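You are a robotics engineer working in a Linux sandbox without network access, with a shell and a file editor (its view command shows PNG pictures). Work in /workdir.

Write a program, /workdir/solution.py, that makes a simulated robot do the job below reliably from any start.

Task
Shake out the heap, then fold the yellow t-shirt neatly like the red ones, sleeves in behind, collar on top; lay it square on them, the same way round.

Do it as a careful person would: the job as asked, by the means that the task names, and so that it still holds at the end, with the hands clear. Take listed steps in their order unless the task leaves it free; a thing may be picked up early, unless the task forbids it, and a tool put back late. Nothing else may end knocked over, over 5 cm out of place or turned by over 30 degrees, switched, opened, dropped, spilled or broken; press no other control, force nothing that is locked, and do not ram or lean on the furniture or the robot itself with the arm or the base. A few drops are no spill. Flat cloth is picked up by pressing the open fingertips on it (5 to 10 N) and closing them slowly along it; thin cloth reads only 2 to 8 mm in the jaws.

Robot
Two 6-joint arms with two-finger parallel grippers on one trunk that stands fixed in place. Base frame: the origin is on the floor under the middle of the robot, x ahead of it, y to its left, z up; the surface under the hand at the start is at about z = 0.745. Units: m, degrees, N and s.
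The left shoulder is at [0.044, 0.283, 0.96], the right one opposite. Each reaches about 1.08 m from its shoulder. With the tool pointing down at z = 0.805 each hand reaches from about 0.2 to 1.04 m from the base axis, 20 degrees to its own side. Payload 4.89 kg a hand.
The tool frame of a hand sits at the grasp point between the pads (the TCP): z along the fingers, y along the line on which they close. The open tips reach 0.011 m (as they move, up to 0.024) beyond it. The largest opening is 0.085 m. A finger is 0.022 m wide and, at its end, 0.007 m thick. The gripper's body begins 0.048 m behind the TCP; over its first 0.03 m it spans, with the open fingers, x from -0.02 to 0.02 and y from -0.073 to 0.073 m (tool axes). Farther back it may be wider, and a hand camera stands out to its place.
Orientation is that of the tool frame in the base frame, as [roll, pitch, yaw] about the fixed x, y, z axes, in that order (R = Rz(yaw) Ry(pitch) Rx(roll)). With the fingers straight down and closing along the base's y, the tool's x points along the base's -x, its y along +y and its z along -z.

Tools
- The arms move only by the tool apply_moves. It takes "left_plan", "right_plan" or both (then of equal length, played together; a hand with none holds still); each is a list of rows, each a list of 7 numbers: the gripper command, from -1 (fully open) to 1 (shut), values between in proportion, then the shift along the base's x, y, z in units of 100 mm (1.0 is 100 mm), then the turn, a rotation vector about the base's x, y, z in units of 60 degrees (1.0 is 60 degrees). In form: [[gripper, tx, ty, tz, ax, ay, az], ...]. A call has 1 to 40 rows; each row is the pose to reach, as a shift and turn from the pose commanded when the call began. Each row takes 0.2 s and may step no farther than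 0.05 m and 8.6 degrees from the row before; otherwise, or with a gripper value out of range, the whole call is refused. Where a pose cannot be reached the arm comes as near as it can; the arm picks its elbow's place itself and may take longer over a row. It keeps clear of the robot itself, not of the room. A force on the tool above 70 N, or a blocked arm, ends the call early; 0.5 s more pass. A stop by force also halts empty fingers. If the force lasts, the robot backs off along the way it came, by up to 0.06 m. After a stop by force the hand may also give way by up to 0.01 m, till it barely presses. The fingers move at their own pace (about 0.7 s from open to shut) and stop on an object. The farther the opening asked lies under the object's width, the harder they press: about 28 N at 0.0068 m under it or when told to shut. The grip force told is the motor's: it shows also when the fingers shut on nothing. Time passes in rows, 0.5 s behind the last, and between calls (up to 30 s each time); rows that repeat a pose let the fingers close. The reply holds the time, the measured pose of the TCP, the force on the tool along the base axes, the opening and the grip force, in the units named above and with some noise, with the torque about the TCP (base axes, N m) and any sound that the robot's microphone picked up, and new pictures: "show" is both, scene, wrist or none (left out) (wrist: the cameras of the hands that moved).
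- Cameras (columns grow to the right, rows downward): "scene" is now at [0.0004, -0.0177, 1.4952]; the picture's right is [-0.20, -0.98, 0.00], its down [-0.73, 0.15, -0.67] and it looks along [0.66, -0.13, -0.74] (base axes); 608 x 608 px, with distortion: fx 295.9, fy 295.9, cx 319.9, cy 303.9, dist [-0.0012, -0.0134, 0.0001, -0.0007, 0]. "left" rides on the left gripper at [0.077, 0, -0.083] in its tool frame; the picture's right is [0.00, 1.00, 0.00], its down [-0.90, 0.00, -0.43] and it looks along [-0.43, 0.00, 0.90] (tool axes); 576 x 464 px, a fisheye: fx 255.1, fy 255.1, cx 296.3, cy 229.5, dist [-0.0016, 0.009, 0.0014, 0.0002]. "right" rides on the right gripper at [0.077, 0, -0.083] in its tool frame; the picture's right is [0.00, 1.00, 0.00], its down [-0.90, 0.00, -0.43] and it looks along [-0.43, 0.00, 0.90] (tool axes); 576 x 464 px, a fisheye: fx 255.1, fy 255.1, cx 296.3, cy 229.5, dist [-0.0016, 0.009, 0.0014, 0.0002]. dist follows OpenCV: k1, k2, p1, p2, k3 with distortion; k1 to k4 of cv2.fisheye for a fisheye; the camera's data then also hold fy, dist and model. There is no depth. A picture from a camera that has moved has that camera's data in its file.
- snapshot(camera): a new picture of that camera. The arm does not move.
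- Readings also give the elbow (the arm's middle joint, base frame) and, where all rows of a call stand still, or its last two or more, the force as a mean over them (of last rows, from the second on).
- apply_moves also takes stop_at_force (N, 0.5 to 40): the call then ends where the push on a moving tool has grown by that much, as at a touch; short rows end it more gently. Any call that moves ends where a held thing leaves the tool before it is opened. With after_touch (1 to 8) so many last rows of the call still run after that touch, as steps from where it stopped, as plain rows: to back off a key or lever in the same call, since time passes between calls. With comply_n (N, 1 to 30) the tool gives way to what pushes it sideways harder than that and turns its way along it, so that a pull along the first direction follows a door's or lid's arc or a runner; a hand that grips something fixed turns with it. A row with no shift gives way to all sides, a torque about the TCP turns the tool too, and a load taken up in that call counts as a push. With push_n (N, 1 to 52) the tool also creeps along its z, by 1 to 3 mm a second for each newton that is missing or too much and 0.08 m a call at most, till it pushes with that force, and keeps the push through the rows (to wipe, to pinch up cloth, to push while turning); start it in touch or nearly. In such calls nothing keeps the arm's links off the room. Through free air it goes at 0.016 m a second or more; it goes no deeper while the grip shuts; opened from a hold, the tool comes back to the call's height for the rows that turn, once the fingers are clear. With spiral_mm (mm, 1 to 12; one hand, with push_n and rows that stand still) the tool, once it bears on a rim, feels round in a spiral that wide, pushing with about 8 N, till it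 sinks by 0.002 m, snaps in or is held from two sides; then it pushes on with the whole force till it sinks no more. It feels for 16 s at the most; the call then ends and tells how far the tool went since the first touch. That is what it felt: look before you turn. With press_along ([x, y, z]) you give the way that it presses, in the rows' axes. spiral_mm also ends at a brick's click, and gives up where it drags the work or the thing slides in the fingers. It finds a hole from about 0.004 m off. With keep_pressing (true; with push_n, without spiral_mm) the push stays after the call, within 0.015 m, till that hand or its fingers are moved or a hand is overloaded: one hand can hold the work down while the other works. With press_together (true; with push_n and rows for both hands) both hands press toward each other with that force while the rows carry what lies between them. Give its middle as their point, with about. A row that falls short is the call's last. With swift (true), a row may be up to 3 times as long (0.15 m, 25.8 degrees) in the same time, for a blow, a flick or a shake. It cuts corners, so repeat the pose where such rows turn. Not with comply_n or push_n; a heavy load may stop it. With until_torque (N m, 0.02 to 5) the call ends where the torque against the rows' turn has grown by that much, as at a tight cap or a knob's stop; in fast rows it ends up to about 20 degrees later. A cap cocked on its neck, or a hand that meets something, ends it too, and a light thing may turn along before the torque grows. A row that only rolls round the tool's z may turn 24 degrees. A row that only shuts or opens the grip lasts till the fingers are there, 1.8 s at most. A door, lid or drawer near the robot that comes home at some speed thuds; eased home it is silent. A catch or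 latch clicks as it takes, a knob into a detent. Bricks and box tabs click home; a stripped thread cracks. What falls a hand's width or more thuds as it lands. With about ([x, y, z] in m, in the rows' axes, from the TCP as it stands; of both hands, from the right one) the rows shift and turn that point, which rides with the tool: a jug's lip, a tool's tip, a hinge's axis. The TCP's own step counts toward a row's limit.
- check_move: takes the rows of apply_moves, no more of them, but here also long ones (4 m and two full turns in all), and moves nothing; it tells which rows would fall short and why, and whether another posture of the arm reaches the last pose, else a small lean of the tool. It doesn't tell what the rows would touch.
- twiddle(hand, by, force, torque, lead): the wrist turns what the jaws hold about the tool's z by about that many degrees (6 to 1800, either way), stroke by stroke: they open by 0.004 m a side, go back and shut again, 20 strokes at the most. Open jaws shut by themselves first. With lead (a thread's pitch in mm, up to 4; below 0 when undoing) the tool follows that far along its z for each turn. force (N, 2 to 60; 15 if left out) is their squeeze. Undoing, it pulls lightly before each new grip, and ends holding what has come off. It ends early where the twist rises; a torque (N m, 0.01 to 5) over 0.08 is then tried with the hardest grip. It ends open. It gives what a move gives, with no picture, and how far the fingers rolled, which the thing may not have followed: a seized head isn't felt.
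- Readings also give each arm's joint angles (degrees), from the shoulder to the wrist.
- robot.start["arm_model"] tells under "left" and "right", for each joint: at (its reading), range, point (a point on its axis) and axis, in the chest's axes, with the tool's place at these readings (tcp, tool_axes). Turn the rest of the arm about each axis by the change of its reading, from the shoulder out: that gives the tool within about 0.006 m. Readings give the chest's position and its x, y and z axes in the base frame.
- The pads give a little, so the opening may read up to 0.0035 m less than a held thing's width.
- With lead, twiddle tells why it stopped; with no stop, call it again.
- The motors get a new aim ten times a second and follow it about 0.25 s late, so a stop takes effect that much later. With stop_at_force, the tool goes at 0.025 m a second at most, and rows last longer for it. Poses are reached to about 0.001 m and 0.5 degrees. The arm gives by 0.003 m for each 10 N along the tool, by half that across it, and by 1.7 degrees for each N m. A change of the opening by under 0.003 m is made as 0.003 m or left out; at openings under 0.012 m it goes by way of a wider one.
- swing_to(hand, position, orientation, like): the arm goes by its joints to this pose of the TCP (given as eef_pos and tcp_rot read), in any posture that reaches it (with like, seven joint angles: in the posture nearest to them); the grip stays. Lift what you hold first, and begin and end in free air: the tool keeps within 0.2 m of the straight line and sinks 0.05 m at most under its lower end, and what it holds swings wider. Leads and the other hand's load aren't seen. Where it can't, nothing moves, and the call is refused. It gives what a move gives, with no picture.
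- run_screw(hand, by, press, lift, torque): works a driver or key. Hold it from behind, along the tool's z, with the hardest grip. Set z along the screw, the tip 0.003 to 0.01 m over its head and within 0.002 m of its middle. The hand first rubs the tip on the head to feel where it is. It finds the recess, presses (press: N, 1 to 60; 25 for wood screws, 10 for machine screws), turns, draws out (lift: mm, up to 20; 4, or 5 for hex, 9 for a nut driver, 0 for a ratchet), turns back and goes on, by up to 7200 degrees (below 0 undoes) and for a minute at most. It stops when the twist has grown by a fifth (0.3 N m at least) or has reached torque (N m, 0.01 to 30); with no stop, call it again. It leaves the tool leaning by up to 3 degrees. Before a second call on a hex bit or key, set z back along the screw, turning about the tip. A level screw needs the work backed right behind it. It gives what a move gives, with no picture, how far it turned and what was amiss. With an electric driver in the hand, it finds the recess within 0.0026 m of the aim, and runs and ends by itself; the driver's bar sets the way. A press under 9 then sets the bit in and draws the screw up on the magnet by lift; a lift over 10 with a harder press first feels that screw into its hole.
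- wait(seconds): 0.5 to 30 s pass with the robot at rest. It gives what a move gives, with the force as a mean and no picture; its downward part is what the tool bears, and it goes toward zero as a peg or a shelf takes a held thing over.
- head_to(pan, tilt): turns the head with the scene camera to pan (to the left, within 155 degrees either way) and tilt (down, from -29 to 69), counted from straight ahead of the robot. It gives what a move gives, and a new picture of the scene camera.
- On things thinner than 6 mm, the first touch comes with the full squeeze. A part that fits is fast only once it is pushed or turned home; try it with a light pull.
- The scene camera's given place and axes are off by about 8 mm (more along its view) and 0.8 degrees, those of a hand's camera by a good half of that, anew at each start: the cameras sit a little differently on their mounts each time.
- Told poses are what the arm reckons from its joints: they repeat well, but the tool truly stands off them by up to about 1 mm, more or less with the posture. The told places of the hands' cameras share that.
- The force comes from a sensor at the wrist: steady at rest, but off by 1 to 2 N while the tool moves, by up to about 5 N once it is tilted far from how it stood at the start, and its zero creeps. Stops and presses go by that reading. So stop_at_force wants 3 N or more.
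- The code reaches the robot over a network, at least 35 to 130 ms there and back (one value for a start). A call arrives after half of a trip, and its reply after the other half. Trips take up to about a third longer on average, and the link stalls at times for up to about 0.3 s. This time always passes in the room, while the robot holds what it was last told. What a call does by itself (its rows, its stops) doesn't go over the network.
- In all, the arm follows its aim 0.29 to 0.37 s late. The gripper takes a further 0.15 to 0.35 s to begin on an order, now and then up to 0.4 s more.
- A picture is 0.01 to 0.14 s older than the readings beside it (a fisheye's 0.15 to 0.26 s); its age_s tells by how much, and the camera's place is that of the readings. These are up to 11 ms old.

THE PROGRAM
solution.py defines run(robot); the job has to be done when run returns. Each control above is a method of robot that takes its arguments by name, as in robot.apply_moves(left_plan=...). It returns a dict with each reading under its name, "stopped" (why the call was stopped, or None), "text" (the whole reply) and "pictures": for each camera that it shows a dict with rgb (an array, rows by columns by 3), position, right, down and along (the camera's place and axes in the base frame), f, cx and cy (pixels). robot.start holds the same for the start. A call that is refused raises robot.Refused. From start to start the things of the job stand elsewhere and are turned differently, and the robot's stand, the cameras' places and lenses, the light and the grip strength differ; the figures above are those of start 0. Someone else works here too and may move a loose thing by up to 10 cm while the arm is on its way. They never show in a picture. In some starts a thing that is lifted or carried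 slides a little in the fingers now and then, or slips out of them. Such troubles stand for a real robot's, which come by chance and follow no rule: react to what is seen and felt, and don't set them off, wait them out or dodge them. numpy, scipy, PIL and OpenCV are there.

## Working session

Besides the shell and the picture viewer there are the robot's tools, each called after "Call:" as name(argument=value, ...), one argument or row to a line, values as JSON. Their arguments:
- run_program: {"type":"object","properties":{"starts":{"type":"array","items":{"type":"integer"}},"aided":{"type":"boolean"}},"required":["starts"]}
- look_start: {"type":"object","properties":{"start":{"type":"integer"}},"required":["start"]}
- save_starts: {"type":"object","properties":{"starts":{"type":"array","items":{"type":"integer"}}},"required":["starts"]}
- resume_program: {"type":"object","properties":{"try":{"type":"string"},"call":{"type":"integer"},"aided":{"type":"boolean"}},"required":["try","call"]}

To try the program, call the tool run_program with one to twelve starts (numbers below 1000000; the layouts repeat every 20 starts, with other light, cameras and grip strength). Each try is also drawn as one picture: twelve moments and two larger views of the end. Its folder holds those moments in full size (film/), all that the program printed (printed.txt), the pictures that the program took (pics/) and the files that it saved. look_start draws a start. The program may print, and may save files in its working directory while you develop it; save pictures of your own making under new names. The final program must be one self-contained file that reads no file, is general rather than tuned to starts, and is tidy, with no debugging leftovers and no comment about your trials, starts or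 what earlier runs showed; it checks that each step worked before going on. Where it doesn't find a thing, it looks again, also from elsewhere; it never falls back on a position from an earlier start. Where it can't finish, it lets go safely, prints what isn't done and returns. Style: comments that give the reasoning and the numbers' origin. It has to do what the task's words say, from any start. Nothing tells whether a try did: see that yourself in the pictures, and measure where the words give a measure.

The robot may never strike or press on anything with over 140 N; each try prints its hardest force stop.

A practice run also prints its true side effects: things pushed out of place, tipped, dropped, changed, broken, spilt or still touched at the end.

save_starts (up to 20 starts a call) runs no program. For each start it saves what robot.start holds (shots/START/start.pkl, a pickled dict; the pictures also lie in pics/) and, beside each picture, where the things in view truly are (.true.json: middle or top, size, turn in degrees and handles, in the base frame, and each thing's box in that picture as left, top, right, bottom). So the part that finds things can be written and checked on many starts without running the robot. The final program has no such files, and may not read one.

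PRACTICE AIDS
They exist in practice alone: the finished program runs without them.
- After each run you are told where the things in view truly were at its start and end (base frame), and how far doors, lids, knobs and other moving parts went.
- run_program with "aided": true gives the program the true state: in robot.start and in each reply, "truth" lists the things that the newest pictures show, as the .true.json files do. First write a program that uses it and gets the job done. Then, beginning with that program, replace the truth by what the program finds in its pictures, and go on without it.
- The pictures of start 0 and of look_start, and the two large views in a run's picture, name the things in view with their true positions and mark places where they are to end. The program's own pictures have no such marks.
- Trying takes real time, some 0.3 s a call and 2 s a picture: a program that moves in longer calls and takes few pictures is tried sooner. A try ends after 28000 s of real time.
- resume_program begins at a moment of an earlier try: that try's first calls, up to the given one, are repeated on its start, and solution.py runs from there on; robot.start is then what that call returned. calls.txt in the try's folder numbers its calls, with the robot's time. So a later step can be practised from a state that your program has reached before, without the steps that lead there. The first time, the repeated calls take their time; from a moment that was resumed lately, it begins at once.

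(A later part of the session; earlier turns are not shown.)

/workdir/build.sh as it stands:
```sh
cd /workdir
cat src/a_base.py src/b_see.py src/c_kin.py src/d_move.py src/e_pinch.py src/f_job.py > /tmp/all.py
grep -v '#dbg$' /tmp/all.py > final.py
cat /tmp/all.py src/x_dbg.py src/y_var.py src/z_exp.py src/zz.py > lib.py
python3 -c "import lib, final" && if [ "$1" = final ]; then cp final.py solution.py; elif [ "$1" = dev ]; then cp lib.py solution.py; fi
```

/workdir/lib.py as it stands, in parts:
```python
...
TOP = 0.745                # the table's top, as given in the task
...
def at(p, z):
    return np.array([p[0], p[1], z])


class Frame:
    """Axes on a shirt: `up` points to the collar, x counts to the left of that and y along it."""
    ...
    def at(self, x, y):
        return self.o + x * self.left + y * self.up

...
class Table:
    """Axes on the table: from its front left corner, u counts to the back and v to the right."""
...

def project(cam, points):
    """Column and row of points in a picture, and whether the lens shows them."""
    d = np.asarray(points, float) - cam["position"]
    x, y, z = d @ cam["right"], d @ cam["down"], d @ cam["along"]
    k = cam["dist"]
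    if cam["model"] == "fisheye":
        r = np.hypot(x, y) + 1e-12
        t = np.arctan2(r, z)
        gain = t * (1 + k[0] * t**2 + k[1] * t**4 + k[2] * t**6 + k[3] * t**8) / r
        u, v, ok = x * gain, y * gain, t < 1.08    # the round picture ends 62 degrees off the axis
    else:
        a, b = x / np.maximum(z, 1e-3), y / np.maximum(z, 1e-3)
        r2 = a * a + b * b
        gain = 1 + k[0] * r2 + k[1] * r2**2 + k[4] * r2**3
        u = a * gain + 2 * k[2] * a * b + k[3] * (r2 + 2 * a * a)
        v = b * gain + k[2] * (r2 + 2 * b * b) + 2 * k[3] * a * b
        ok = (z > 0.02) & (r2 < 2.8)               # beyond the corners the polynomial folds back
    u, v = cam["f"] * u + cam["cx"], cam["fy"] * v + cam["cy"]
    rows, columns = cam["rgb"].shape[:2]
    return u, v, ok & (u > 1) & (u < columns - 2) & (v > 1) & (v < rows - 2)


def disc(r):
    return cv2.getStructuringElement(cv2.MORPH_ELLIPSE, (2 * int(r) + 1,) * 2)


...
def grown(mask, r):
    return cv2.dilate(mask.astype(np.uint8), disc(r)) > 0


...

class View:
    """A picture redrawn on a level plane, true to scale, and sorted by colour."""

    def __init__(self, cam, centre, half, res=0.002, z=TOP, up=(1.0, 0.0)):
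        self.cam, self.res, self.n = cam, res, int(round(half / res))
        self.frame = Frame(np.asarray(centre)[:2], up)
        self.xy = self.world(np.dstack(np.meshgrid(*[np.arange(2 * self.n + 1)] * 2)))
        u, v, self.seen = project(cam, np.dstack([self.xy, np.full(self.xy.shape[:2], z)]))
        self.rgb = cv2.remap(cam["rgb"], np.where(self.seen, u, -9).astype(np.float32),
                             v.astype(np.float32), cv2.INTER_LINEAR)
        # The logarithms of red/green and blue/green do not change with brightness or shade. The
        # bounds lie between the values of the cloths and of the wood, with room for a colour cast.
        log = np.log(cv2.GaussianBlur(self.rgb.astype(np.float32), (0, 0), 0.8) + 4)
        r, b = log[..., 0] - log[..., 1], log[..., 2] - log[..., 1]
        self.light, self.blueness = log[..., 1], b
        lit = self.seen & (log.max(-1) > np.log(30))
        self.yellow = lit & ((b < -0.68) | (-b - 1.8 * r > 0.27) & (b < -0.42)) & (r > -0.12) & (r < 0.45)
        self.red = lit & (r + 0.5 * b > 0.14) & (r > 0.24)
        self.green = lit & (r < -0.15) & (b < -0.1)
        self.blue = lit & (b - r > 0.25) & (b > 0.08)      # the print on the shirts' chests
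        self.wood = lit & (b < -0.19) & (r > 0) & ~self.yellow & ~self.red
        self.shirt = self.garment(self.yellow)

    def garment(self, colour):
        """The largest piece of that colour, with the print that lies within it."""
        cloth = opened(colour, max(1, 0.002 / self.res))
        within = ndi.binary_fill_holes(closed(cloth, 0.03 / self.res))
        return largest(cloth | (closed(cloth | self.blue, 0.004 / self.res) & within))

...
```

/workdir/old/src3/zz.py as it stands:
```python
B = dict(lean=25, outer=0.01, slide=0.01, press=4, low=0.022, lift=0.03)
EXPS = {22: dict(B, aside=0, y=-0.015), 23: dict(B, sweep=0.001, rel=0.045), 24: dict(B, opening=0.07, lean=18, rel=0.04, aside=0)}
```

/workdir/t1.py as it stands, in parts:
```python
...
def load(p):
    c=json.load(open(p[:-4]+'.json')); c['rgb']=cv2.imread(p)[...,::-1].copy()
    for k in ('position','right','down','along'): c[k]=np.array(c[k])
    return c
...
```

```bash
cd /workdir && sed -n 260,300p src/f_job.py; cat src/x_dbg.py src/y_var.py src/z_exp.py src/zz.py; cat show.sh ex.sh last.py mont.py dry.py; ls runs | tail -30
```

```text
            raise Setback("the shirt has not come down flat")
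        self.sheet = fit_sheet(view, Frame((hem[0] + hem[1]) / 2, hem[2]), 0.24)
        note("flat", self.sheet.o, self.sheet.up, self.sheet.size, view.area(view.shirt))  #dbg
        if (abs(self.sheet.size - [WIDTH, LENGTH]) > 0.03).any() or view.area(view.shirt) < 0.9 * WIDTH * LENGTH:
            raise Setback("the shirt has not come down flat")

    # ---- folding

    def fold_right_side(self):
        view = self.fold_side(1)
        # The fold shifts the shirt a little, so its middle is taken anew from the side still open.
        half = fit_sheet(view, self.sheet, 0.24)
        self.sheet = Frame(half.at((self.sheet.size[0] - half.size[0]) / 2, 0), half.up, self.sheet.size)
        note("refit", self.sheet.o, self.sheet.up, half.size)  #dbg

    def fold_left_side(self):
        self.fold_side(-1)

    def fold_side(self, k):
        """Folds in what lies beyond the fold line at the sleeve and at the hem: both at once if
        the hands can, else one after the other."""
        hands, out = self.hands, k * self.sheet.left
        opening = self.opening(0.035)
        inset = opening / 2 - 0.003

        def then(grasps):
            return self.side_steps(k, grasps)

        for _ in range(5):
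            view = self.look_at_shirt()
            x, y = (self.sheet.xy(view.outline(view.shirt)) * [k, 1]).T
            hem_at = np.median(y[(x > 0.07) & (y < 0.03)].tolist() or [0]) + HEM_IN
            spots = []
            for height in (hem_at, SLEEVE_AT):
                far = x[abs(y - height) < 0.008].max(initial=0)
                note("  side", k, height, far)  #dbg
                # A sleeve that hangs over the table's edge is taken where it still lies on the top.
                over = max(0, 0.008 - self.table.uv(self.sheet.at(k * far, height))[1])
                if far > FOLD_AT_HEM + 0.03:
                    spots.append(Grasp(self.sheet.at(k * (far - over - inset), height), out, opening, [] if over else [(out, inset)]))
            if not spots:
import os, re, time
T0 = time.time()
START = int(re.findall(r"start(\d+)", os.getcwd())[-1]) if "start" in os.getcwd() else -1
LOG = open("log.txt", "w") if START >= 0 else None
NPIC = [0]
MAX_CLOCK = 1e9
class Enough(Exception): pass
def note(*a):
    print(*[np.round(x, 3).tolist() if isinstance(x, (np.ndarray, float)) else x for x in a], file=LOG, flush=True)
def dbg_move(s, rows, short):
    L = s.reply; s.calls = getattr(s, "calls", 0) + 1
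    note("   mv%d t=%.1f r=%.0f" % (s.calls, L["clock"], time.time() - T0), len(next(iter(rows.values()))), *[(h[0], L[h + "_eef_pos"], np.round(s.now(h).lean).astype(int).tolist(), L[h + "_wrist_force"], L[h + "_gripper_width"]) for h in rows], L["stopped"] or "", "SHORT" if short else "", *["RED %s" % t["centre"][:2] for t in L.get("truth") or [] if "red" in t["name"] and t["centre"][2] > 0.77])
    if short and not L["stopped"]: note(L["text"])
    if L["clock"] > MAX_CLOCK and not s.holding and not getattr(s, "over", 0):
        s.over = 1; raise Enough()
def dbg_terms(s, keys):
    out = {}
    for n, key in enumerate(keys):
        b = {}
        for h, g in key.items():
            b[h] = posture(h, g.p, tool(g.across, g.lean), s.table)[1]
            for k, v in posture.terms.items():
                if v[0] > out.get(h[0] + k, (0.3,))[0]: out[h[0] + k] = (round(float(v[0]), 1), n)
        if len(b) == 2:
            c = crowding(*b.values())[0, 0]
            if c > out.get("crowd", (0.3,))[0]: out["crowd"] = (round(float(c), 1), n)
    return out
def dbg_strain(s, part, leans, standing):
    P = [posture(h, g.p, tool(g.across, leans[h]), s.table) for h, g in part.items()]
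    balls = [p[1] for p in P] + list(standing)
    return float(sum(p[0][0] for p in P) + crowding(*balls)[0, 0])
def dbg_choice(s, r):
    note("  choice", float(r[0]), float(r[2]), list(r[1]), dbg_terms(s, next(iter(r[1].values())).keys[0]), "skew %.1f" % next(iter(r[1].values())).keys[1])
def dbg_view(name, w, mask=None, pts=(), lines=()):
    im = w.rgb[..., ::-1].copy()
    if mask is not None: cv2.drawContours(im, cv2.findContours(mask.astype(np.uint8), cv2.RETR_LIST, 1)[0], -1, (255, 0, 255), 1)
    for p in pts: cv2.circle(im, tuple(w.pixel(p).round().astype(int).tolist()), 3, (0, 0, 255), 1)
    for l in lines: cv2.polylines(im, [w.pixel(np.array(l)).round().astype(np.int32)], True, (255, 0, 0), 1)
    NPIC[0] += 1
    if LOG: cv2.imwrite("d%02d_%s.png" % (NPIC[0], name), im)
def dbg_truth(s, tag):
    for t in s.reply.get("truth") or []:
        if "yellow" in t["name"]: note("TRUTH", tag, "open", t["lies_open"], "top", t["top_z"], t["own_corners"], t["neck"], "box", t["corners"])
def dbg_end(job):
    try:
        P = job.pile; h = job.hands
        h.go([{"right": Goal(at(P.o + 0.0 * job.table.u, 0.99), -job.table.v, OPEN, give=15)}], show="wrist")
        dbg_view("final", View(h.reply["pictures"]["right"], P.o, 0.22, 0.001, PILE_TOP + 0.015, job.table.u)); dbg_truth(h, "final")
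    except Exception as e:
        note("dbg_end", e)
def dbg_snap(job, name, camera="scene"):
    NPIC[0] += 1
    cv2.imwrite("d%02d_%s.png" % (NPIC[0], name), job.robot.snapshot(camera=camera)["pictures"][camera]["rgb"][..., ::-1])
MOST_SETBACKS = 2
MAX_CLOCK = 300
LENIENT = True
import pickle, glob
RUN = int(re.findall(r"runs/(\d+)", os.getcwd())[-1]) if "runs/" in os.getcwd() else -1
def dbg_state(job):
    if LOG:
        pack = lambda o: (type(o).__name__, vars(o)) if isinstance(o, (Frame, Table)) else (None, o)
        pickle.dump(dict(step=job.step, clock=job.hands.reply["clock"], **{k: pack(getattr(job, k)) for k in "table pile pile_shape sheet place bias".split()}),
                    open("state_%07.1f_%s.pkl" % (job.hands.reply["clock"], job.step), "wb"))
def run(robot):
    job = Job(robot)
    if robot.start["clock"] > 1:
        f = sorted(glob.glob("/workdir/runs/*_start%d/state_%07.1f_*.pkl" % (START, robot.start["clock"])))[0]
        s = pickle.load(open(f, "rb")); job.resume_at = s.pop("step"); s.pop("clock"); note("RESUME", f, EXPS.get(RUN))
        for k, (c, v) in s.items():
            if c: o = object.__new__(globals()[c]); vars(o).update(v); v = o
            setattr(job, k, v)
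        job.hands.table = job.table
    try:
        job.work()
        dbg_end(job)
    except Enough:
        print("cut short")
EXPS = {}
VARS = {42: dict(TURNS=(0, 14, -14)), 55: dict(CLIMB=0.0), 49: dict(HEM_IN=0.06), 38: dict(FORCE_ONE=1, HEM_IN=0.04)}
globals().update(VARS.get(START, {})); globals().update(EXPS.get(RUN, {}))
# usage: show.sh RUN "regex" starts...
r=$1; p=$2; shift; shift
for s in "$@"; do echo "== $s"; grep -E "$p" runs/${r}_start$s/log.txt | cut -c1-${W:-150}; done
for r in "$@"; do f=$(ls runs/${r}_start*/log.txt); grep -E "EXP|packet|off|SETB|landing" $f | cut -c1-170; grep TRUTH $f | tail -1 | cut -c1-32;  tail -2 $f | grep -o "RED.*" | tail -1; done
import sys,glob,cv2
from mont import mont
def pics(run,names,crop,pick=-1):
    ims=[];L=[]
    for d in sorted(glob.glob(f'runs/{run}_start*')):
        fs=sorted(f for n in names.split(',') for f in glob.glob(f'{d}/d*_{n}.png'))
        if not fs: continue
        f=fs[pick]; im=cv2.imread(f); n=im.shape[0]; c=int(n*(1-crop)/2); ims.append(im[c:n-c,c:n-c]); L.append(f.split('start')[1][:-4])
    return ims,L
if __name__=='__main__':
    ims,L=pics(sys.argv[1],sys.argv[2],float(sys.argv[3]) if len(sys.argv)>3 else 0.6,int(sys.argv[4]) if len(sys.argv)>4 else -1)
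    mont(ims,4,'v/a.jpg',(380,380),L)
import sys, glob, cv2, numpy as np
def mont(ims, cols, out, size=None, labels=None):
    T=[]
    if size is None: size=(max(i.shape[1] for i in ims), max(i.shape[0] for i in ims))
    for k,im in enumerate(ims):
        s=min(size[0]/im.shape[1], size[1]/im.shape[0])
        im=cv2.resize(im,None,fx=s,fy=s,interpolation=cv2.INTER_AREA if s<1 else cv2.INTER_CUBIC)
        t=np.zeros((size[1],size[0],3),np.uint8); t[:im.shape[0],:im.shape[1]]=im[:size[1],:size[0]]
        if labels: cv2.putText(t,labels[k],(3,16),0,0.5,(0,0,0),3); cv2.putText(t,labels[k],(3,16),0,0.5,(255,255,255),1)
        T.append(t)
    while len(T)%cols: T.append(np.zeros_like(T[0]))
    cv2.imwrite(out,np.vstack([np.hstack(T[i:i+cols]) for i in range(0,len(T),cols)]),[cv2.IMWRITE_JPEG_QUALITY,88])
if __name__=='__main__':
    cols=int(sys.argv[1]); w=int(sys.argv[2]); fs=[f for f in sys.argv[3:] if __import__("os").path.exists(f)]
    ims=[cv2.imread(f) for f in fs]
    h=int(w*max(i.shape[0]/i.shape[1] for i in ims))
    mont(ims,cols,'v/a.jpg',(w,h),[f.replace('runs/','').replace('start','s').replace('/pics','')[:-4] for f in fs])
from lib import *
import lib, pickle, sys
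Ls=pickle.load(open('layouts.pkl','rb')); Ls[16]=Ls[18]
class R: pass
def rect(x0,x1,y0,y1):
    xs=np.arange(x0,x1,0.002); ys=np.arange(y0,y1,0.002)
    return np.vstack([np.c_[xs,0*xs+y0],np.c_[xs,0*xs+y1],np.c_[0*ys+x0,ys],np.c_[0*ys+x1,ys]])
LOGS=[]
W=lambda F,q:F.at(q[:,:1],q[:,1:])
lib.note=lambda *a: LOGS.append(a)
def job(l):
    r=R(); r.start=pickle.load(open(f'shots/{l}/start.pkl','rb')); s=Job(r); s.table=s.hands.table=Table(Ls[l]['o'],Ls[l]['a'])
    s.pile=Frame(*Ls[l]['pile'],np.array([.21,.232])); return s
def rep(tag): a=LOGS[-1]; return '%s %.1f %s %s'%(tag,a[2],a[4],a[5]) if a[2]>0.6 or '0.0' not in a[5] else ''
def one(l):
    s=job(l); T=s.table; H=s.hands; t0=time.time(); out=[l,T.o.round(2),round(np.degrees(T.yaw)),T.uv(s.site(0))[1].round(2)]
    cams=[s.robot.start['pictures'][n] for n in ('scene','right','left')]
    try: out+=['spot',dist(s.spot('red',cams)[0],s.pile.o).__round__(2)]
    except Exception as e: out+=['NO RED']
    for ac in (T.u,-T.u,-T.v):
        k,w,c=H.weigh([{'left':s.parked('left'),'right':Goal(at(s.pile.o-0.03*side(ac),TOP+.375),ac,OPEN,give=15)}])
        if w>0.5 or np.linalg.norm(k[0]['right'].lean)>9: out+=['look',ac.round(1),round(w,1),k[0]['right'].lean.round(),dbg_terms(H,k)]
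    co={"left":Grasp(s.site(0.39,-.16),T.v,.035),"right":Grasp(s.site(0.39,.16),T.v,.035)}
    for hem_u in np.arange(.49,.39,-.015):
        g,st=H.choose([co],lambda g:s.lay_steps(g,-T.u,hem_u))
        if H.weigh(s.lay_steps(g,-T.u,hem_u)[-1:])[1]<0.8: break
    out+=['hem',round(hem_u,3),rep('lay')]
    F=s.sheet=Frame(s.site(hem_u+0.012),-T.u)
    for k in (1,-1):
        spots=[Grasp(F.at(k*(x-.0145),y),k*F.left,.035) for x,y in ((.215,SLEEVE_AT),(.175,.02))]
        g,st=H.choose(either_hand(spots),lambda g:s.side_steps(k,g)); out+=[rep('side%d'%k)]
        if st>1.5:
            for sp in spots: H.choose([{h:sp} for h in HANDS],lambda g:s.side_steps(k,g)); out+=[LOGS[-1][3],rep('one')]
    if hem_u<0.465:
        F=s.sheet=Frame(s.site(0.495),-T.u); H.choose([{'right':Grasp(F.at(0,.015),F.up,.036)}]); out+=[rep('tug')]
    g,st=H.choose(either_hand(corner_grasps(F,W(F,rect(-.107,.107,0,.465)),1,.04,.02,TOP)),lambda g:s.half_steps(g,0.1)[3:]); out+=[rep('half')]
    pull=min((0,.05,.1,.15),key=lambda p:sum(H.weigh(s.half_steps(g,p))[1:])+2*p); k,w,c=H.weigh(s.half_steps(g,pull)); out+=['pull',pull,round(w,1),dbg_terms(H,k) if w>.6 else '']
    K=Frame(F.at(0,pull+.12),T.u,np.array([.212,.24]))
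    co=dict(zip(HANDS,corner_grasps(K,W(K,rect(-.107,.107,-.12,.12)),-1,.04,.017,TOP)))
    S=s.landing(K,co['left']); H.choose([co],lambda g:s.carry_steps(K,S,g)); out+=['land',s.pile.xy(S.o).round(3),rep('carry'),'t',round(time.time()-t0,1)]
    return ' '.join(str(o) for o in out if not (isinstance(o,str) and not o))
if __name__=='__main__':
    from multiprocessing import Pool
    for r in Pool(2).imap(one,list(map(int,sys.argv[1:]))): print(r)
017_start22
017_start23
017_start26
017_start27
017_start28
017_start29
017_start30
017_start31
017_start35
017_start36
017_start37
018_start37
019_start37
020_start37
021_start37
022_start37
023_start37
024_start37
025_start21
025_start22
025_start23
025_start24
025_start29
025_start35
025_start36
025_start37
025_start38
025_start42
025_start49
025_start55
```

```bash
cd /workdir && ls runs/025_start55 runs/025_start55/pics; cat runs/025_start55/log.txt | head -40; cat runs/025_start55/printed.txt | head
```

```text
runs/025_start55:
calls.txt
film
film.png
log.txt
pics
printed.txt
solution.py
state_00000.0_survey.pkl
state_00012.3_survey.pkl

runs/025_start55/pics:
000_left.json
000_left.png
000_right.json
000_right.png
000_scene.json
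000_scene.png
001_left.json
001_left.png
001_right.json
001_right.png
002_left.json
002_left.png
002_right.json
002_right.png
004_left.json
004_left.png
004_right.json
004_right.png
007_left.json
007_left.png
007_right.json
007_right.png
009_left.json
009_left.png
009_right.json
009_right.png
010_left.json
010_left.png
010_right.json
010_right.png
STEP survey 0.0
table [0.446, 0.065] 0.5
   mv1 t=4.7 r=6 12 ('l', [0.5949, 0.1868, 1.0933], [0, 0], [-0.2, 0.4, -0.8], 0.0851) ('r', [0.6838, -0.6504, 1.1437], [0, 0], [0.0, -0.4, -0.1], 0.0851)   RED [0.687, -0.619]
   mv2 t=8.0 r=10 12 ('l', [0.5948, 0.1866, 1.0933], [0, 0], [-0.6, -0.8, -0.7], 0.0851) ('r', [0.3229, -0.7831, 1.1425], [11, -14], [-0.1, 0.8, -0.6], 0.0851)  
   mv3 t=9.2 r=13 2 ('l', [0.5948, 0.1868, 1.0933], [0, 0], [-0.4, -0.8, -1.2], 0.0851) ('r', [0.2547, -0.7686, 1.1424], [10, -16], [0.0, 0.4, -0.6], 0.0851)  
SETBACK survey Setback('the pile of red shirts is not to be made out')
   mv4 t=11.4 r=14 1 ('l', [0.5948, 0.1868, 1.0932], [0, 0], [-0.2, -0.4, -1.2], 0.0395) ('r', [0.2548, -0.7685, 1.1423], [10, -16], [0.3, 0.9, -0.9], 0.0399)  
   mv5 t=12.3 r=15 1 ('l', [0.5948, 0.1868, 1.0932], [0, 0], [0.0, -0.5, -1.0], 0.0395) ('r', [0.2548, -0.7685, 1.1424], [10, -16], [0.1, 0.7, -0.8], 0.0399)  
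STEP survey 12.3
table [0.446, 0.065] 0.5
   mv6 t=17.0 r=20 12 ('l', [0.5947, 0.1873, 1.0934], [0, 0], [-0.6, -0.4, -0.7], 0.0851) ('r', [0.6839, -0.6497, 1.1434], [0, 0], [-0.4, -0.1, 0.7], 0.0851)   RED [0.687, -0.619]
   mv7 t=20.3 r=24 12 ('l', [0.5948, 0.1868, 1.0932], [0, 0], [-0.5, -0.5, -0.7], 0.0851) ('r', [0.3242, -0.7817, 1.1421], [11, -14], [0.0, 1.2, -0.2], 0.0851)  
   mv8 t=21.9 r=27 4 ('l', [0.5948, 0.1869, 1.0933], [0, 0], [-0.1, 0.3, -0.8], 0.0851) ('r', [0.2006, -0.7943, 1.1414], [9, -23], [-0.3, 0.8, -0.6], 0.0851)  
SETBACK survey Setback('the pile of red shirts is not to be made out')
   mv9 t=23.9 r=28 1 ('l', [0.5948, 0.1868, 1.0932], [0, 0], [-0.1, -0.2, -0.9], 0.0395) ('r', [0.2007, -0.7945, 1.1414], [9, -23], [-0.2, 0.8, -0.6], 0.0399)  
   mv10 t=24.8 r=29 1 ('l', [0.5948, 0.1868, 1.0932], [0, 0], [-0.4, -0.2, -0.7], 0.0395) ('r', [0.2007, -0.7945, 1.1414], [9, -23], [0.2, 0.7, -0.5], 0.0399)  
dbg_end 'NoneType' object has no attribute 'o'
Setback in survey: the pile of red shirts is not to be made out
Setback in survey: the pile of red shirts is not to be made out
Not done: survey, shake_out, lay_flat, fold_right_side, fold_left_side, fold_in_half, carry, square_up
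```

```bash
cd /workdir && python3 mont.py 3 500 runs/025_start55/pics/000_scene.png runs/025_start55/pics/000_right.png runs/025_start55/pics/001_right.png runs/025_start55/pics/002_right.png runs/025_start55/pics/004_right.png runs/025_start55/pics/001_left.png
```

```text
(no output)
```

View /workdir/v/a.jpg

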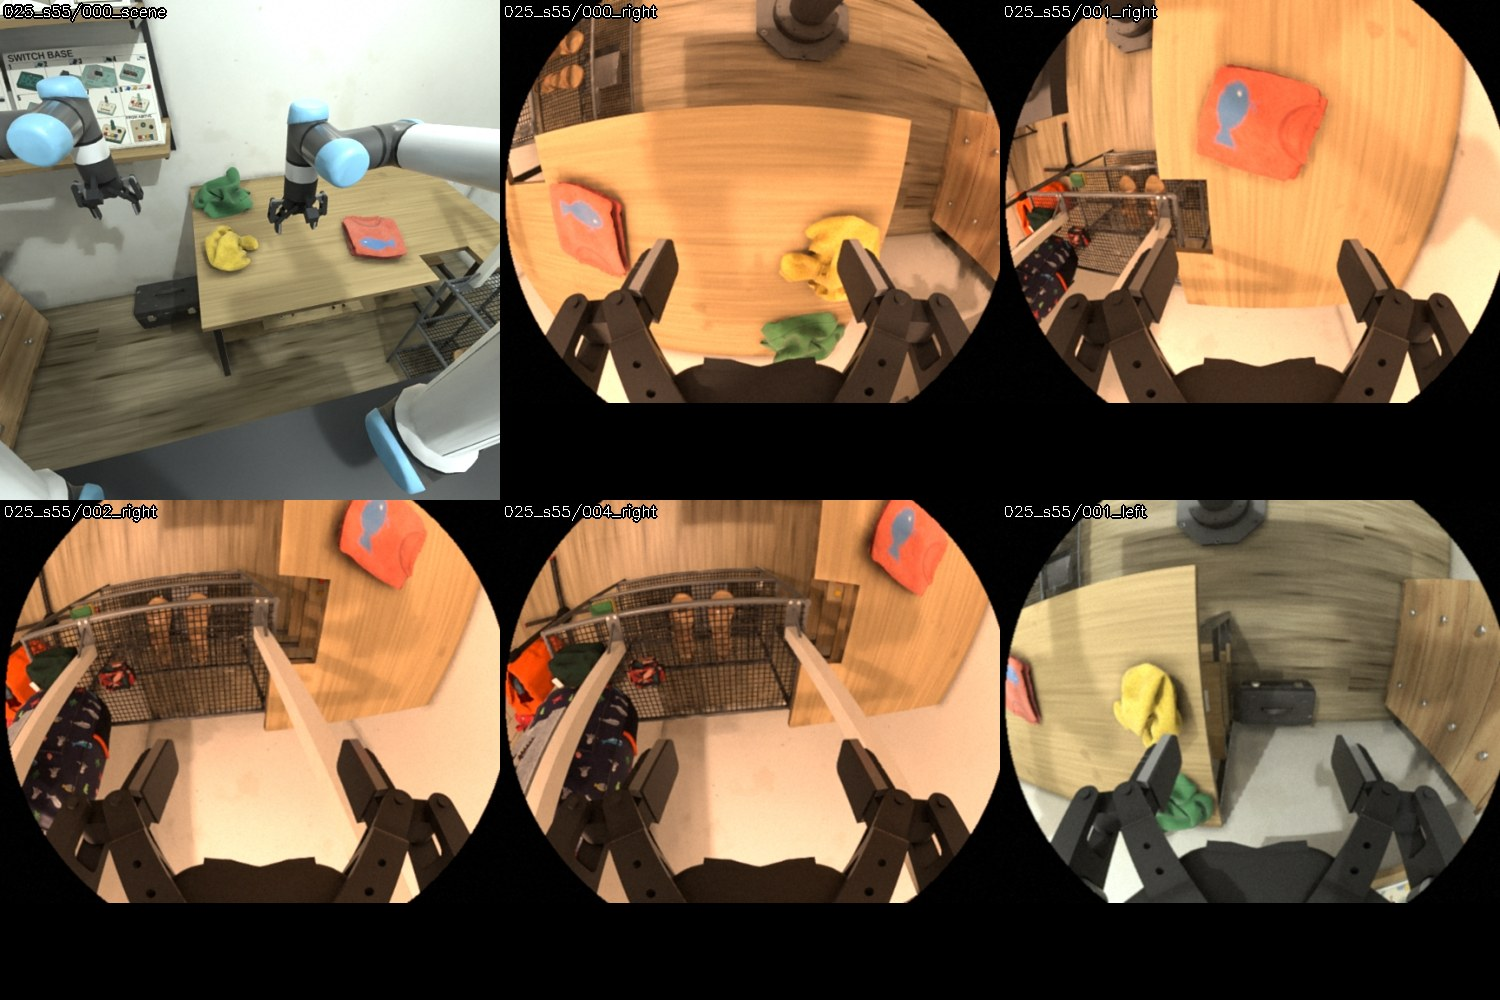

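Call:
save_starts(
  starts=[100,101,102,103,104,105,106,107,108,109,110,111,112,113,114,115,116,117,118,119],
)

```text
shots/100: start.pkl, pics/000_scene.true.json, pics/000_right.true.json, pics/000_left.true.json
shots/101: start.pkl, pics/000_scene.true.json, pics/000_right.true.json, pics/000_left.true.json
shots/102: start.pkl, pics/000_scene.true.json, pics/000_right.true.json, pics/000_left.true.json
shots/103: start.pkl, pics/000_scene.true.json, pics/000_right.true.json, pics/000_left.true.json
shots/104: start.pkl, pics/000_scene.true.json, pics/000_right.true.json, pics/000_left.true.json
shots/105: start.pkl, pics/000_scene.true.json, pics/000_right.true.json, pics/000_left.true.json
shots/106: start.pkl, pics/000_scene.true.json, pics/000_right.true.json, pics/000_left.true.json
shots/107: start.pkl, pics/000_scene.true.json, pics/000_right.true.json, pics/000_left.true.json
shots/108: start.pkl, pics/000_scene.true.json, pics/000_right.true.json, pics/000_left.true.json
shots/109: start.pkl, pics/000_scene.true.json, pics/000_right.true.json, pics/000_left.true.json
shots/110: start.pkl, pics/000_scene.true.json, pics/000_right.true.json, pics/000_left.true.json
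shots/111: start.pkl, pics/000_scene.true.json, pics/000_right.true.json, pics/000_left.true.json
shots/112: start.pkl, pics/000_scene.true.json, pics/000_right.true.json, pics/000_left.true.json
shots/113: start.pkl, pics/000_scene.true.json, pics/000_right.true.json, pics/000_left.true.json
shots/114: start.pkl, pics/000_scene.true.json, pics/000_right.true.json, pics/000_left.true.json
shots/115: start.pkl, pics/000_scene.true.json, pics/000_right.true.json, pics/000_left.true.json
shots/116: start.pkl, pics/000_scene.true.json, pics/000_right.true.json, pics/000_left.true.json
shots/117: start.pkl, pics/000_scene.true.json, pics/000_right.true.json, pics/000_left.true.json
shots/118: start.pkl, pics/000_scene.true.json, pics/000_right.true.json, pics/000_left.true.json
shots/119: start.pkl, pics/000_scene.true.json, pics/000_right.true.json, pics/000_left.true.json
```

Call:
save_starts(
  starts=[120,121,122,123,124,125,126,127,128,129,130,131,132,133,134,135,136,137,138,139],
)

```text
shots/120: start.pkl, pics/000_scene.true.json, pics/000_right.true.json, pics/000_left.true.json
shots/121: start.pkl, pics/000_scene.true.json, pics/000_right.true.json, pics/000_left.true.json
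shots/122: start.pkl, pics/000_scene.true.json, pics/000_right.true.json, pics/000_left.true.json
shots/123: start.pkl, pics/000_scene.true.json, pics/000_right.true.json, pics/000_left.true.json
shots/124: start.pkl, pics/000_scene.true.json, pics/000_right.true.json, pics/000_left.true.json
shots/125: start.pkl, pics/000_scene.true.json, pics/000_right.true.json, pics/000_left.true.json
shots/126: start.pkl, pics/000_scene.true.json, pics/000_right.true.json, pics/000_left.true.json
shots/127: start.pkl, pics/000_scene.true.json, pics/000_right.true.json, pics/000_left.true.json
shots/128: start.pkl, pics/000_scene.true.json, pics/000_right.true.json, pics/000_left.true.json
shots/129: start.pkl, pics/000_scene.true.json, pics/000_right.true.json, pics/000_left.true.json
shots/130: start.pkl, pics/000_scene.true.json, pics/000_right.true.json, pics/000_left.true.json
shots/131: start.pkl, pics/000_scene.true.json, pics/000_right.true.json, pics/000_left.true.json
shots/132: start.pkl, pics/000_scene.true.json, pics/000_right.true.json, pics/000_left.true.json
shots/133: start.pkl, pics/000_scene.true.json, pics/000_right.true.json, pics/000_left.true.json
shots/134: start.pkl, pics/000_scene.true.json, pics/000_right.true.json, pics/000_left.true.json
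shots/135: start.pkl, pics/000_scene.true.json, pics/000_right.true.json, pics/000_left.true.json
shots/136: start.pkl, pics/000_scene.true.json, pics/000_right.true.json, pics/000_left.true.json
shots/137: start.pkl, pics/000_scene.true.json, pics/000_right.true.json, pics/000_left.true.json
shots/138: start.pkl, pics/000_scene.true.json, pics/000_right.true.json, pics/000_left.true.json
shots/139: start.pkl, pics/000_scene.true.json, pics/000_right.true.json, pics/000_left.true.json
```

Call:
save_starts(
  starts=[55,141,142,143,144,145,146,147,148,149,150,151,152,153,154,155,156,157,158,159],
)

```text
shots/55: start.pkl, pics/000_scene.true.json, pics/000_right.true.json, pics/000_left.true.json
shots/141: start.pkl, pics/000_scene.true.json, pics/000_right.true.json, pics/000_left.true.json
shots/142: start.pkl, pics/000_scene.true.json, pics/000_right.true.json, pics/000_left.true.json
shots/143: start.pkl, pics/000_scene.true.json, pics/000_right.true.json, pics/000_left.true.json
shots/144: start.pkl, pics/000_scene.true.json, pics/000_right.true.json, pics/000_left.true.json
shots/145: start.pkl, pics/000_scene.true.json, pics/000_right.true.json, pics/000_left.true.json
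shots/146: start.pkl, pics/000_scene.true.json, pics/000_right.true.json, pics/000_left.true.json
shots/147: start.pkl, pics/000_scene.true.json, pics/000_right.true.json, pics/000_left.true.json
shots/148: start.pkl, pics/000_scene.true.json, pics/000_right.true.json, pics/000_left.true.json
shots/149: start.pkl, pics/000_scene.true.json, pics/000_right.true.json, pics/000_left.true.json
shots/150: start.pkl, pics/000_scene.true.json, pics/000_right.true.json, pics/000_left.true.json
shots/151: start.pkl, pics/000_scene.true.json, pics/000_right.true.json, pics/000_left.true.json
shots/152: start.pkl, pics/000_scene.true.json, pics/000_right.true.json, pics/000_left.true.json
shots/153: start.pkl, pics/000_scene.true.json, pics/000_right.true.json, pics/000_left.true.json
shots/154: start.pkl, pics/000_scene.true.json, pics/000_right.true.json, pics/000_left.true.json
shots/155: start.pkl, pics/000_scene.true.json, pics/000_right.true.json, pics/000_left.true.json
shots/156: start.pkl, pics/000_scene.true.json, pics/000_right.true.json, pics/000_left.true.json
shots/157: start.pkl, pics/000_scene.true.json, pics/000_right.true.json, pics/000_left.true.json
shots/158: start.pkl, pics/000_scene.true.json, pics/000_right.true.json, pics/000_left.true.json
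shots/159: start.pkl, pics/000_scene.true.json, pics/000_right.true.json, pics/000_left.true.json
```

```bash
cd /workdir && python3 - <<'E'
import json,pickle,numpy as np
print(json.dumps(json.load(open('shots/55/pics/000_right.true.json')))[:1500])
L=pickle.load(open('layouts.pkl','rb')); print(L[0])
E
python3 mont.py 8 230 $(for s in 100 101 102 103 104 105 106 107 108 109 110 111 112 113 114 115 116 117 118 119 120 121 122 123 124 125 126 127 128 129 130 131 132 133 134 135 136 137 138 139; do echo shots/$s/pics/000_right.png; done)
```

```text
{"time_s": 0.0, "things": [{"name": "yellow t-shirt", "centre": [0.744, -0.054, 0.777], "corners": [[0.641, -0.054, 0.765], [0.787, -0.171, 0.75], [0.866, -0.041, 0.755], [0.677, 0.02, 0.789]], "top_z": 0.837, "own_corners": [[0.708, -0.004, 0.746], [0.767, -0.041, 0.746], [0.763, -0.159, 0.749], [0.717, -0.091, 0.746]], "lies_open": 0.18, "neck": [0.716, -0.077, 0.804], "box": [321, 248, 440, 352]}]}
{'o': array([0.35178994, 0.11391314]), 'a': np.float64(0.008726646259971648), 'heap': array([0.68078973, 0.00077986]), 'pile': (array([ 0.543, -0.503]), array([ 0.99026807, -0.1391731 ]))}
```

View /workdir/v/a.jpg

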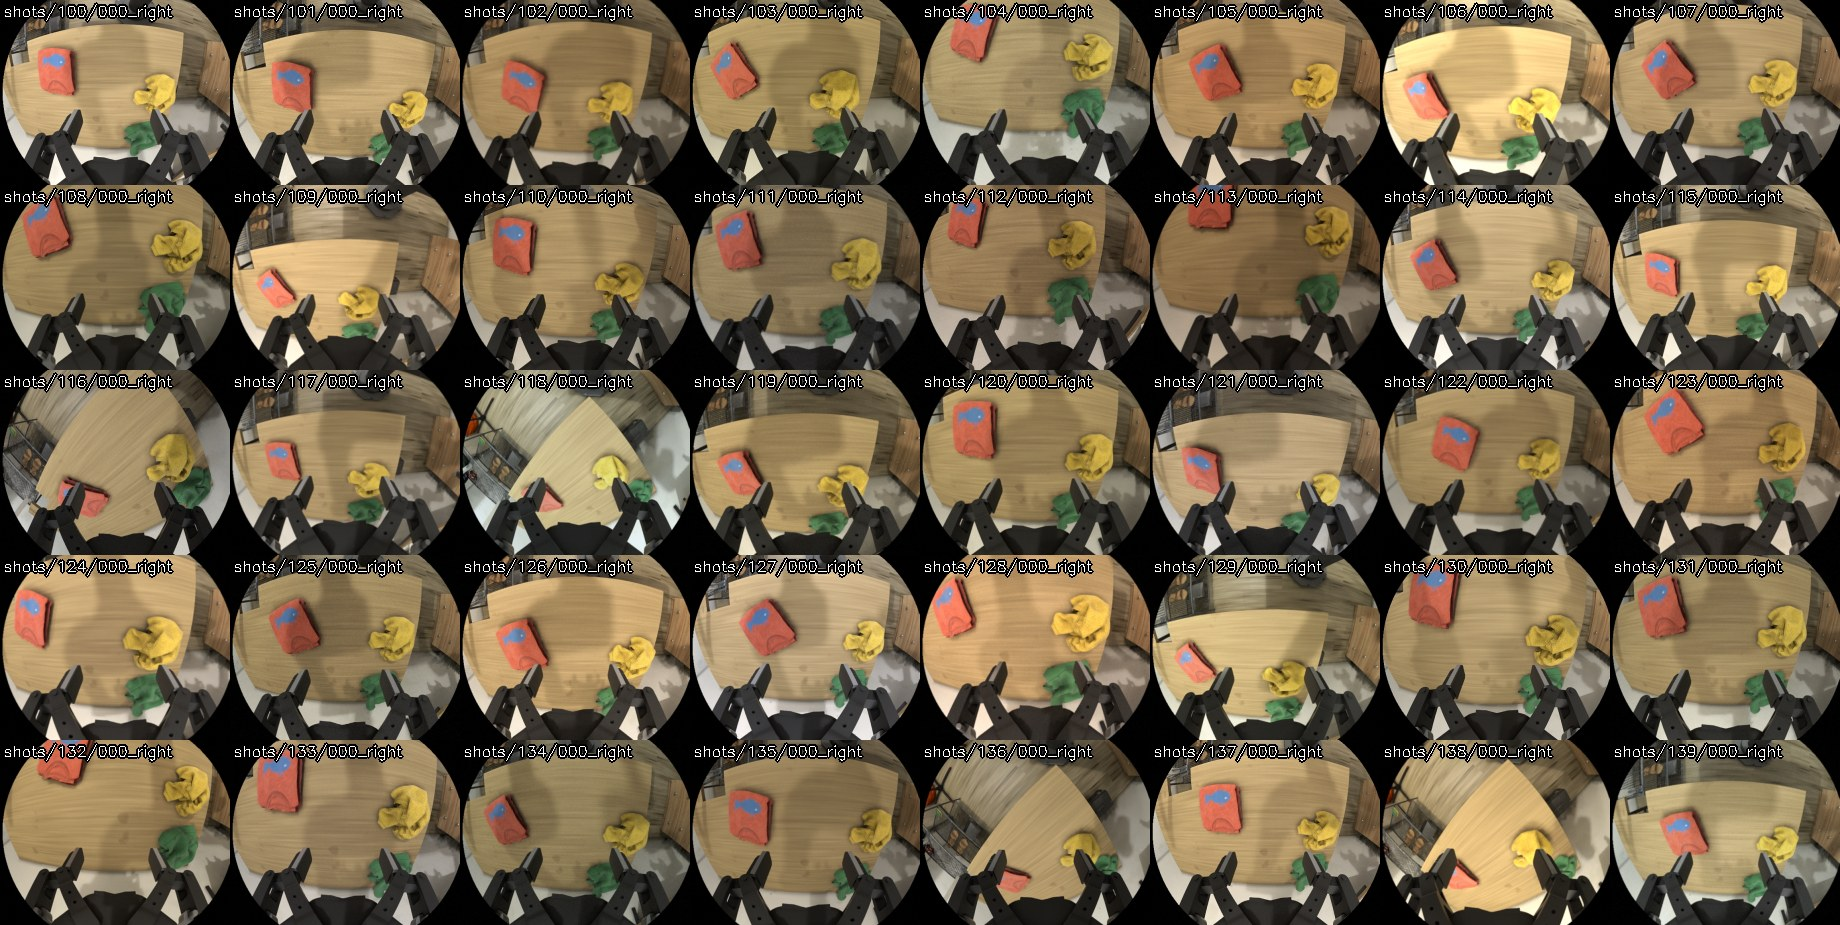

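```bash
cd /workdir && cat > col.py <<'E'
from lib import *
import pickle,glob,json
Ls=pickle.load(open('layouts.pkl','rb'))
def rb(rgb):
    l=np.log(cv2.GaussianBlur(rgb.astype(np.float32),(0,0),0.8)+4); return np.dstack([l[...,0]-l[...,1],l[...,2]-l[...,1],l[...,1]])
out=[]
for d in sorted(glob.glob('shots/*'),key=lambda d:int(d[6:])):
    s=int(d[6:]); st=pickle.load(open(d+'/start.pkl','rb')); L=Ls[18 if s%20==16 else s%20]; T=Table(L['o'],L['a']); P=Frame(*L['pile'])
    for n in ('scene','right','left'):
        cam=st['pictures'][n]; c=rb(cam['rgb'])
        def samp(pts,z):
            u,v,ok=project(cam,np.c_[pts,np.full(len(pts),z)]); 
            return c[v[ok].astype(int),u[ok].astype(int)]
        g=np.random.RandomState(0).rand(2000,2)
        w=samp(T.at(0.03+g[:,:1]*0.6,0.03+g[:,1:]*0.7),TOP); w=w[w[:,2]>np.percentile(w[:,2],35)] if len(w) else w
        f=c[420:455,230:350].reshape(-1,3)
        out.append((s,n,np.median(w,0) if len(w)>100 else np.full(3,np.nan),np.median(f,0)))
for n in ('scene','right','left'):
    W=np.array([o[2] for o in out if o[1]==n]); F=np.array([o[3] for o in out if o[1]==n])
    print(n,'wood',np.nanpercentile(W,[0,5,50,95,100],axis=0).round(2).T.tolist())
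    if n!='scene':
        print('  body',np.nanpercentile(F,[0,5,50,95,100],axis=0).round(2).T.tolist())
        print('  diff',np.nanpercentile(W-F,[0,5,50,95,100],axis=0).round(2).T.tolist())
print([(o[0],o[1],o[2].round(2).tolist(),o[3].round(2).tolist()) for o in out if o[0] in (55,106,113,118,104)])
for r in ('025_start22','025_start55','025_start35'):
    print(r,[np.median(rb(cv2.imread(f)[...,::-1])[420:455,230:350].reshape(-1,3),0).round(2).tolist() for f in sorted(glob.glob(f'runs/{r}/pics/*right.png'))[:12]])
E
python3 col.py
```

```text
scene wood [[0.1, 0.12, 0.17, 0.2, 0.26], [-0.42, -0.41, -0.36, -0.3, -0.27], [4.57, 4.76, 4.94, 5.09, 5.29]]
right wood [[0.08, 0.11, 0.16, 0.22, 0.36], [-0.53, -0.41, -0.36, -0.27, -0.25], [4.68, 4.82, 5.04, 5.23, 5.46]]
  body [[-0.06, -0.01, 0.05, 0.12, 0.32], [-0.32, -0.15, -0.09, -0.02, 0.01], [3.23, 3.37, 3.61, 3.98, 4.5]]
  diff [[0.05, 0.08, 0.11, 0.13, 0.13], [-0.31, -0.3, -0.27, -0.23, -0.21], [0.46, 1.09, 1.45, 1.66, 1.69]]
left wood [[0.06, 0.1, 0.15, 0.2, 0.26], [-0.45, -0.42, -0.35, -0.28, -0.24], [4.82, 4.88, 5.11, 5.34, 5.42]]
  body [[-0.08, -0.02, 0.03, 0.09, 0.15], [-0.16, -0.14, -0.07, -0.01, 0.02], [3.49, 3.59, 3.86, 4.16, 4.33]]
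  diff [[0.09, 0.1, 0.12, 0.13, 0.14], [-0.31, -0.3, -0.28, -0.23, -0.21], [0.93, 1.07, 1.21, 1.65, 1.72]]
[(55, 'scene', [0.10000000149011612, -0.3400000035762787, 5.130000114440918], [0.07000000029802322, -0.27000001072883606, 4.400000095367432]), (55, 'right', [0.36000001430511475, -0.5299999713897705, 5.179999828338623], [0.3199999928474426, -0.3199999928474426, 3.7300000190734863]), (55, 'left', [0.12999999523162842, -0.3499999940395355, 5.360000133514404], [0.0, -0.07999999821186066, 4.019999980926514]), (104, 'scene', [0.12999999523162842, -0.3499999940395355, 4.869999885559082], [0.12999999523162842, -0.3499999940395355, 4.619999885559082]), (104, 'right', [0.12999999523162842, -0.33000001311302185, 5.010000228881836], [0.029999999329447746, -0.07999999821186066, 3.640000104904175]), (104, 'left', [0.11999999731779099, -0.3499999940395355, 4.940000057220459], [-0.009999999776482582, -0.05000000074505806, 3.7200000286102295]), (106, 'scene', [0.18000000715255737, -0.3799999952316284, 4.989999771118164], [0.15000000596046448, -0.2800000011920929, 4.429999828338623]), (106, 'right', [0.1599999964237213, -0.38999998569488525, 5.309999942779541], [0.03999999910593033, -0.10000000149011612, 4.210000038146973]), (106, 'left', [0.18000000715255737, -0.4000000059604645, 5.320000171661377], [0.05999999865889549, -0.11999999731779099, 4.199999809265137]), (113, 'scene', [0.17000000178813934, -0.4099999964237213, 4.570000171661377], [0.15000000596046448, -0.3799999952316284, 3.7799999713897705]), (113, 'right', [0.23000000417232513, -0.4099999964237213, 4.679999828338623], [0.14000000059604645, -0.1599999964237213, 3.380000114440918]), (113, 'left', [0.25999999046325684, -0.44999998807907104, 4.880000114440918], [0.15000000596046448, -0.1599999964237213, 3.759999990463257]),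 (118, 'scene', [0.17000000178813934, -0.36000001430511475, 5.059999942779541], [0.1599999964237213, -0.33000001311302185, 3.940000057220459]), (118, 'right', [0.07999999821186066, -0.28999999165534973, 5.25], [-0.03999999910593033, -0.05000000074505806, 3.609999895095825]), (118, 'left', [0.15000000596046448, -0.33000001311302185, 5.239999771118164], [0.05999999865889549, -0.10999999940395355, 3.5999999046325684])]
025_start22 [[0.07000000029802322, -0.10000000149011612, 3.680000066757202], [0.09000000357627869, -0.17000000178813934, 3.630000114440918], [0.07000000029802322, -0.11999999731779099, 3.7799999713897705], [0.05000000074505806, -0.07000000029802322, 3.950000047683716], [0.05999999865889549, -0.09000000357627869, 3.8399999141693115], [0.14000000059604645, -0.28999999165534973, 3.299999952316284], [0.05000000074505806, -0.07000000029802322, 4.019999980926514], [0.15000000596046448, -0.23999999463558197, 3.369999885559082], [0.05000000074505806, -0.07000000029802322, 4.019999980926514], [0.17000000178813934, -0.3100000023841858, 3.359999895095825], [0.05000000074505806, -0.07000000029802322, 4.0], [0.15000000596046448, -0.3700000047683716, 3.2899999618530273]]
025_start55 [[0.3199999928474426, -0.3199999928474426, 3.7300000190734863], [0.3499999940395355, -0.3700000047683716, 3.880000114440918], [0.3799999952316284, -0.4399999976158142, 3.5799999237060547], [0.3799999952316284, -0.4399999976158142, 3.490000009536743], [0.3499999940395355, -0.3799999952316284, 3.7899999618530273], [0.3799999952316284, -0.4300000071525574, 3.5999999046325684], [0.3799999952316284, -0.44999998807907104, 3.5199999809265137]]
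025_start35 [[0.14000000059604645, -0.14000000059604645, 3.619999885559082], [0.1899999976158142, -0.23000000417232513, 3.569999933242798], [0.17000000178813934, -0.18000000715255737, 3.680000066757202], [0.14000000059604645, -0.12999999523162842, 3.799999952316284], [0.14000000059604645, -0.12999999523162842, 3.8499999046325684], [0.23999999463558197, -0.36000001430511475, 3.2799999713897705], [0.14000000059604645, -0.14000000059604645, 3.7899999618530273], [0.20000000298023224, -0.23000000417232513, 3.5299999713897705], [0.15000000596046448, -0.15000000596046448, 3.7699999809265137], [0.3199999928474426, -0.5699999928474426, 3.1700000762939453], [0.15000000596046448, -0.15000000596046448, 3.690000057220459], [0.28999999165534973, -0.5600000023841858, 3.1600000858306885]]
```

```bash
cd /workdir && mkdir -p old/src4 && cp src/* old/src4/ && python3 - <<'E'
import re
p='src/b_see.py'; s=open(p).read()
s=s.replace('''class View:
    """A picture redrawn on a level plane, true to scale, and sorted by colour."""
''','''def tints(rgb):
    """The logarithms of red/green and blue/green, which brightness and shade leave alone, and of green."""
    log = np.log(cv2.GaussianBlur(rgb.astype(np.float32), (0, 0), 0.8) + 4)
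    return log[..., 0] - log[..., 1], log[..., 2] - log[..., 1], log[..., 1]


def colour_cast(cam):
    """How far a camera's colours are off, by the bright wood that fills much of its first picture."""
    r, b, light = tints(cam["rgb"])
    wood = (abs(r - WOOD[0]) < 0.3) & (abs(b - WOOD[1] + 0.06) < 0.21) & (light > np.log(60))
    if wood.sum() < 2000:
        return np.zeros(2)
    wood &= light > np.median(light[wood])
    return np.array([np.median(r[wood]), np.median(b[wood])]) - WOOD


class View:
    """A picture redrawn on a level plane, true to scale, and sorted by colour."""
''')
old=s[s.index("        # The logarithms of red/green and blue/green do not change"):s.index("        self.yellow =")]
s=s.replace(old,'''        r, b, self.light = tints(self.rgb)
        lit = self.seen & (self.light + np.maximum(0, np.maximum(r, b)) > np.log(30))
        r, b = r - cam["cast"][0], b - cam["cast"][1]
        self.blueness = b
        # The bounds lie halfway between the tints of the cloths and that of the wood.
''')
s=s.replace('''def project(cam, points):''','''WOOD = np.array([0.16, -0.36])     # the table's tints, as most cameras show them


def project(cam, points):''')
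open(p,'w').write(s)
E
sh build.sh; cat > col.py <<'E'
from lib import *
import pickle,glob,json
Ls=pickle.load(open('layouts.pkl','rb'))
out=[];C={}
for d in sorted(glob.glob('shots/*'),key=lambda d:int(d[6:])):
    s=int(d[6:]); st=pickle.load(open(d+'/start.pkl','rb')); L=Ls[18 if s%20==16 else s%20]; T=Table(L['o'],L['a']); P=Frame(*L['pile'])
    for n in ('scene','right','left'):
        cam=st['pictures'][n]; c=np.dstack(tints(cam['rgb'])); cast=colour_cast(cam); cam['cast']=cast
        def samp(pts,z):
            u,v,ok=project(cam,np.c_[pts,np.full(len(pts),z)]); 
            return c[v[ok].astype(int),u[ok].astype(int)]
        g=np.random.RandomState(0).rand(2000,2)
        w=samp(T.at(0.03+g[:,:1]*0.6,0.03+g[:,1:]*0.7),TOP); w=w[w[:,2]>np.percentile(w[:,2],35)] if len(w) else w
        if len(w)>100: out.append((s,n,np.median(w,0)[:2]-cast-WOOD))
        V=View(cam,[.65,-.15],.8,.004,TOP+.03); r,b,l=tints(V.rgb); r=r-cast[0]; b=b-cast[1]
        for k in ('yellow','red','green'):
            m=V.garment(getattr(V,k))&~grown(V.blue,2)
            m=cv2.erode(m.astype(np.uint8),disc(3))>0
            if m.sum()>200: C.setdefault(k,[]).append(np.r_[np.percentile(r[m],[3,50,97]),np.percentile(b[m],[3,50,97])])
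        m=V.blue&V.garment(V.red); m=cv2.erode(m.astype(np.uint8),disc(1))>0
        if m.sum()>40: C.setdefault('blue',[]).append(np.r_[np.percentile(r[m],[3,50,97]),np.percentile(b[m],[3,50,97])])
for n in ('scene','right','left'):
    W=np.array([o[2] for o in out if o[1]==n]); print(n,np.percentile(W,[0,5,50,95,100],axis=0).round(2).T.tolist())
for k,v in C.items(): print(k,len(v)); print(np.percentile(v,[0,5,50,95,100],axis=0).round(2))
E
python3 col.py
```

```text
scene [[-0.01, -0.0, 0.0, 0.01, 0.01], [-0.03, -0.01, -0.0, 0.0, 0.0]]
right [[0.0, 0.0, 0.0, 0.01, 0.03], [-0.02, -0.01, -0.0, 0.0, 0.0]]
left [[-0.01, -0.0, 0.0, 0.0, 0.01], [-0.01, -0.01, -0.01, 0.0, 0.0]]
yellow 240
[[-0.02  0.07  0.19 -1.26 -0.92 -0.78]
 [ 0.07  0.16  0.19 -1.09 -0.89 -0.76]
 [ 0.16  0.18  0.22 -0.95 -0.85 -0.69]
 [ 0.17  0.19  0.26 -0.9  -0.82 -0.62]
 [ 0.17  0.23  0.31 -0.88 -0.76 -0.46]]
red 211
[[-0.08  0.29  0.67 -0.54 -0.29 -0.27]
 [ 0.33  0.49  0.71 -0.45 -0.27 -0.24]
 [ 0.57  0.63  0.78 -0.29 -0.24 -0.19]
 [ 0.64  0.69  0.97 -0.27 -0.2  -0.12]
 [ 0.66  0.71  1.05 -0.26 -0.17  0.11]]
green 238
[[-0.53 -0.44 -0.34 -0.57 -0.46 -0.37]
 [-0.48 -0.42 -0.31 -0.52 -0.44 -0.35]
 [-0.46 -0.4  -0.29 -0.46 -0.41 -0.32]
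 [-0.44 -0.38 -0.26 -0.43 -0.4  -0.3 ]
 [-0.36 -0.3  -0.19 -0.42 -0.39 -0.29]]
blue 153
[[-0.36 -0.33 -0.21  0.16  0.19  0.21]
 [-0.35 -0.32 -0.2   0.17  0.2   0.23]
 [-0.32 -0.25 -0.17  0.19  0.26  0.28]
 [-0.23 -0.16 -0.11  0.21  0.29  0.31]
 [-0.17 -0.11 -0.08  0.23  0.31  0.33]]
```

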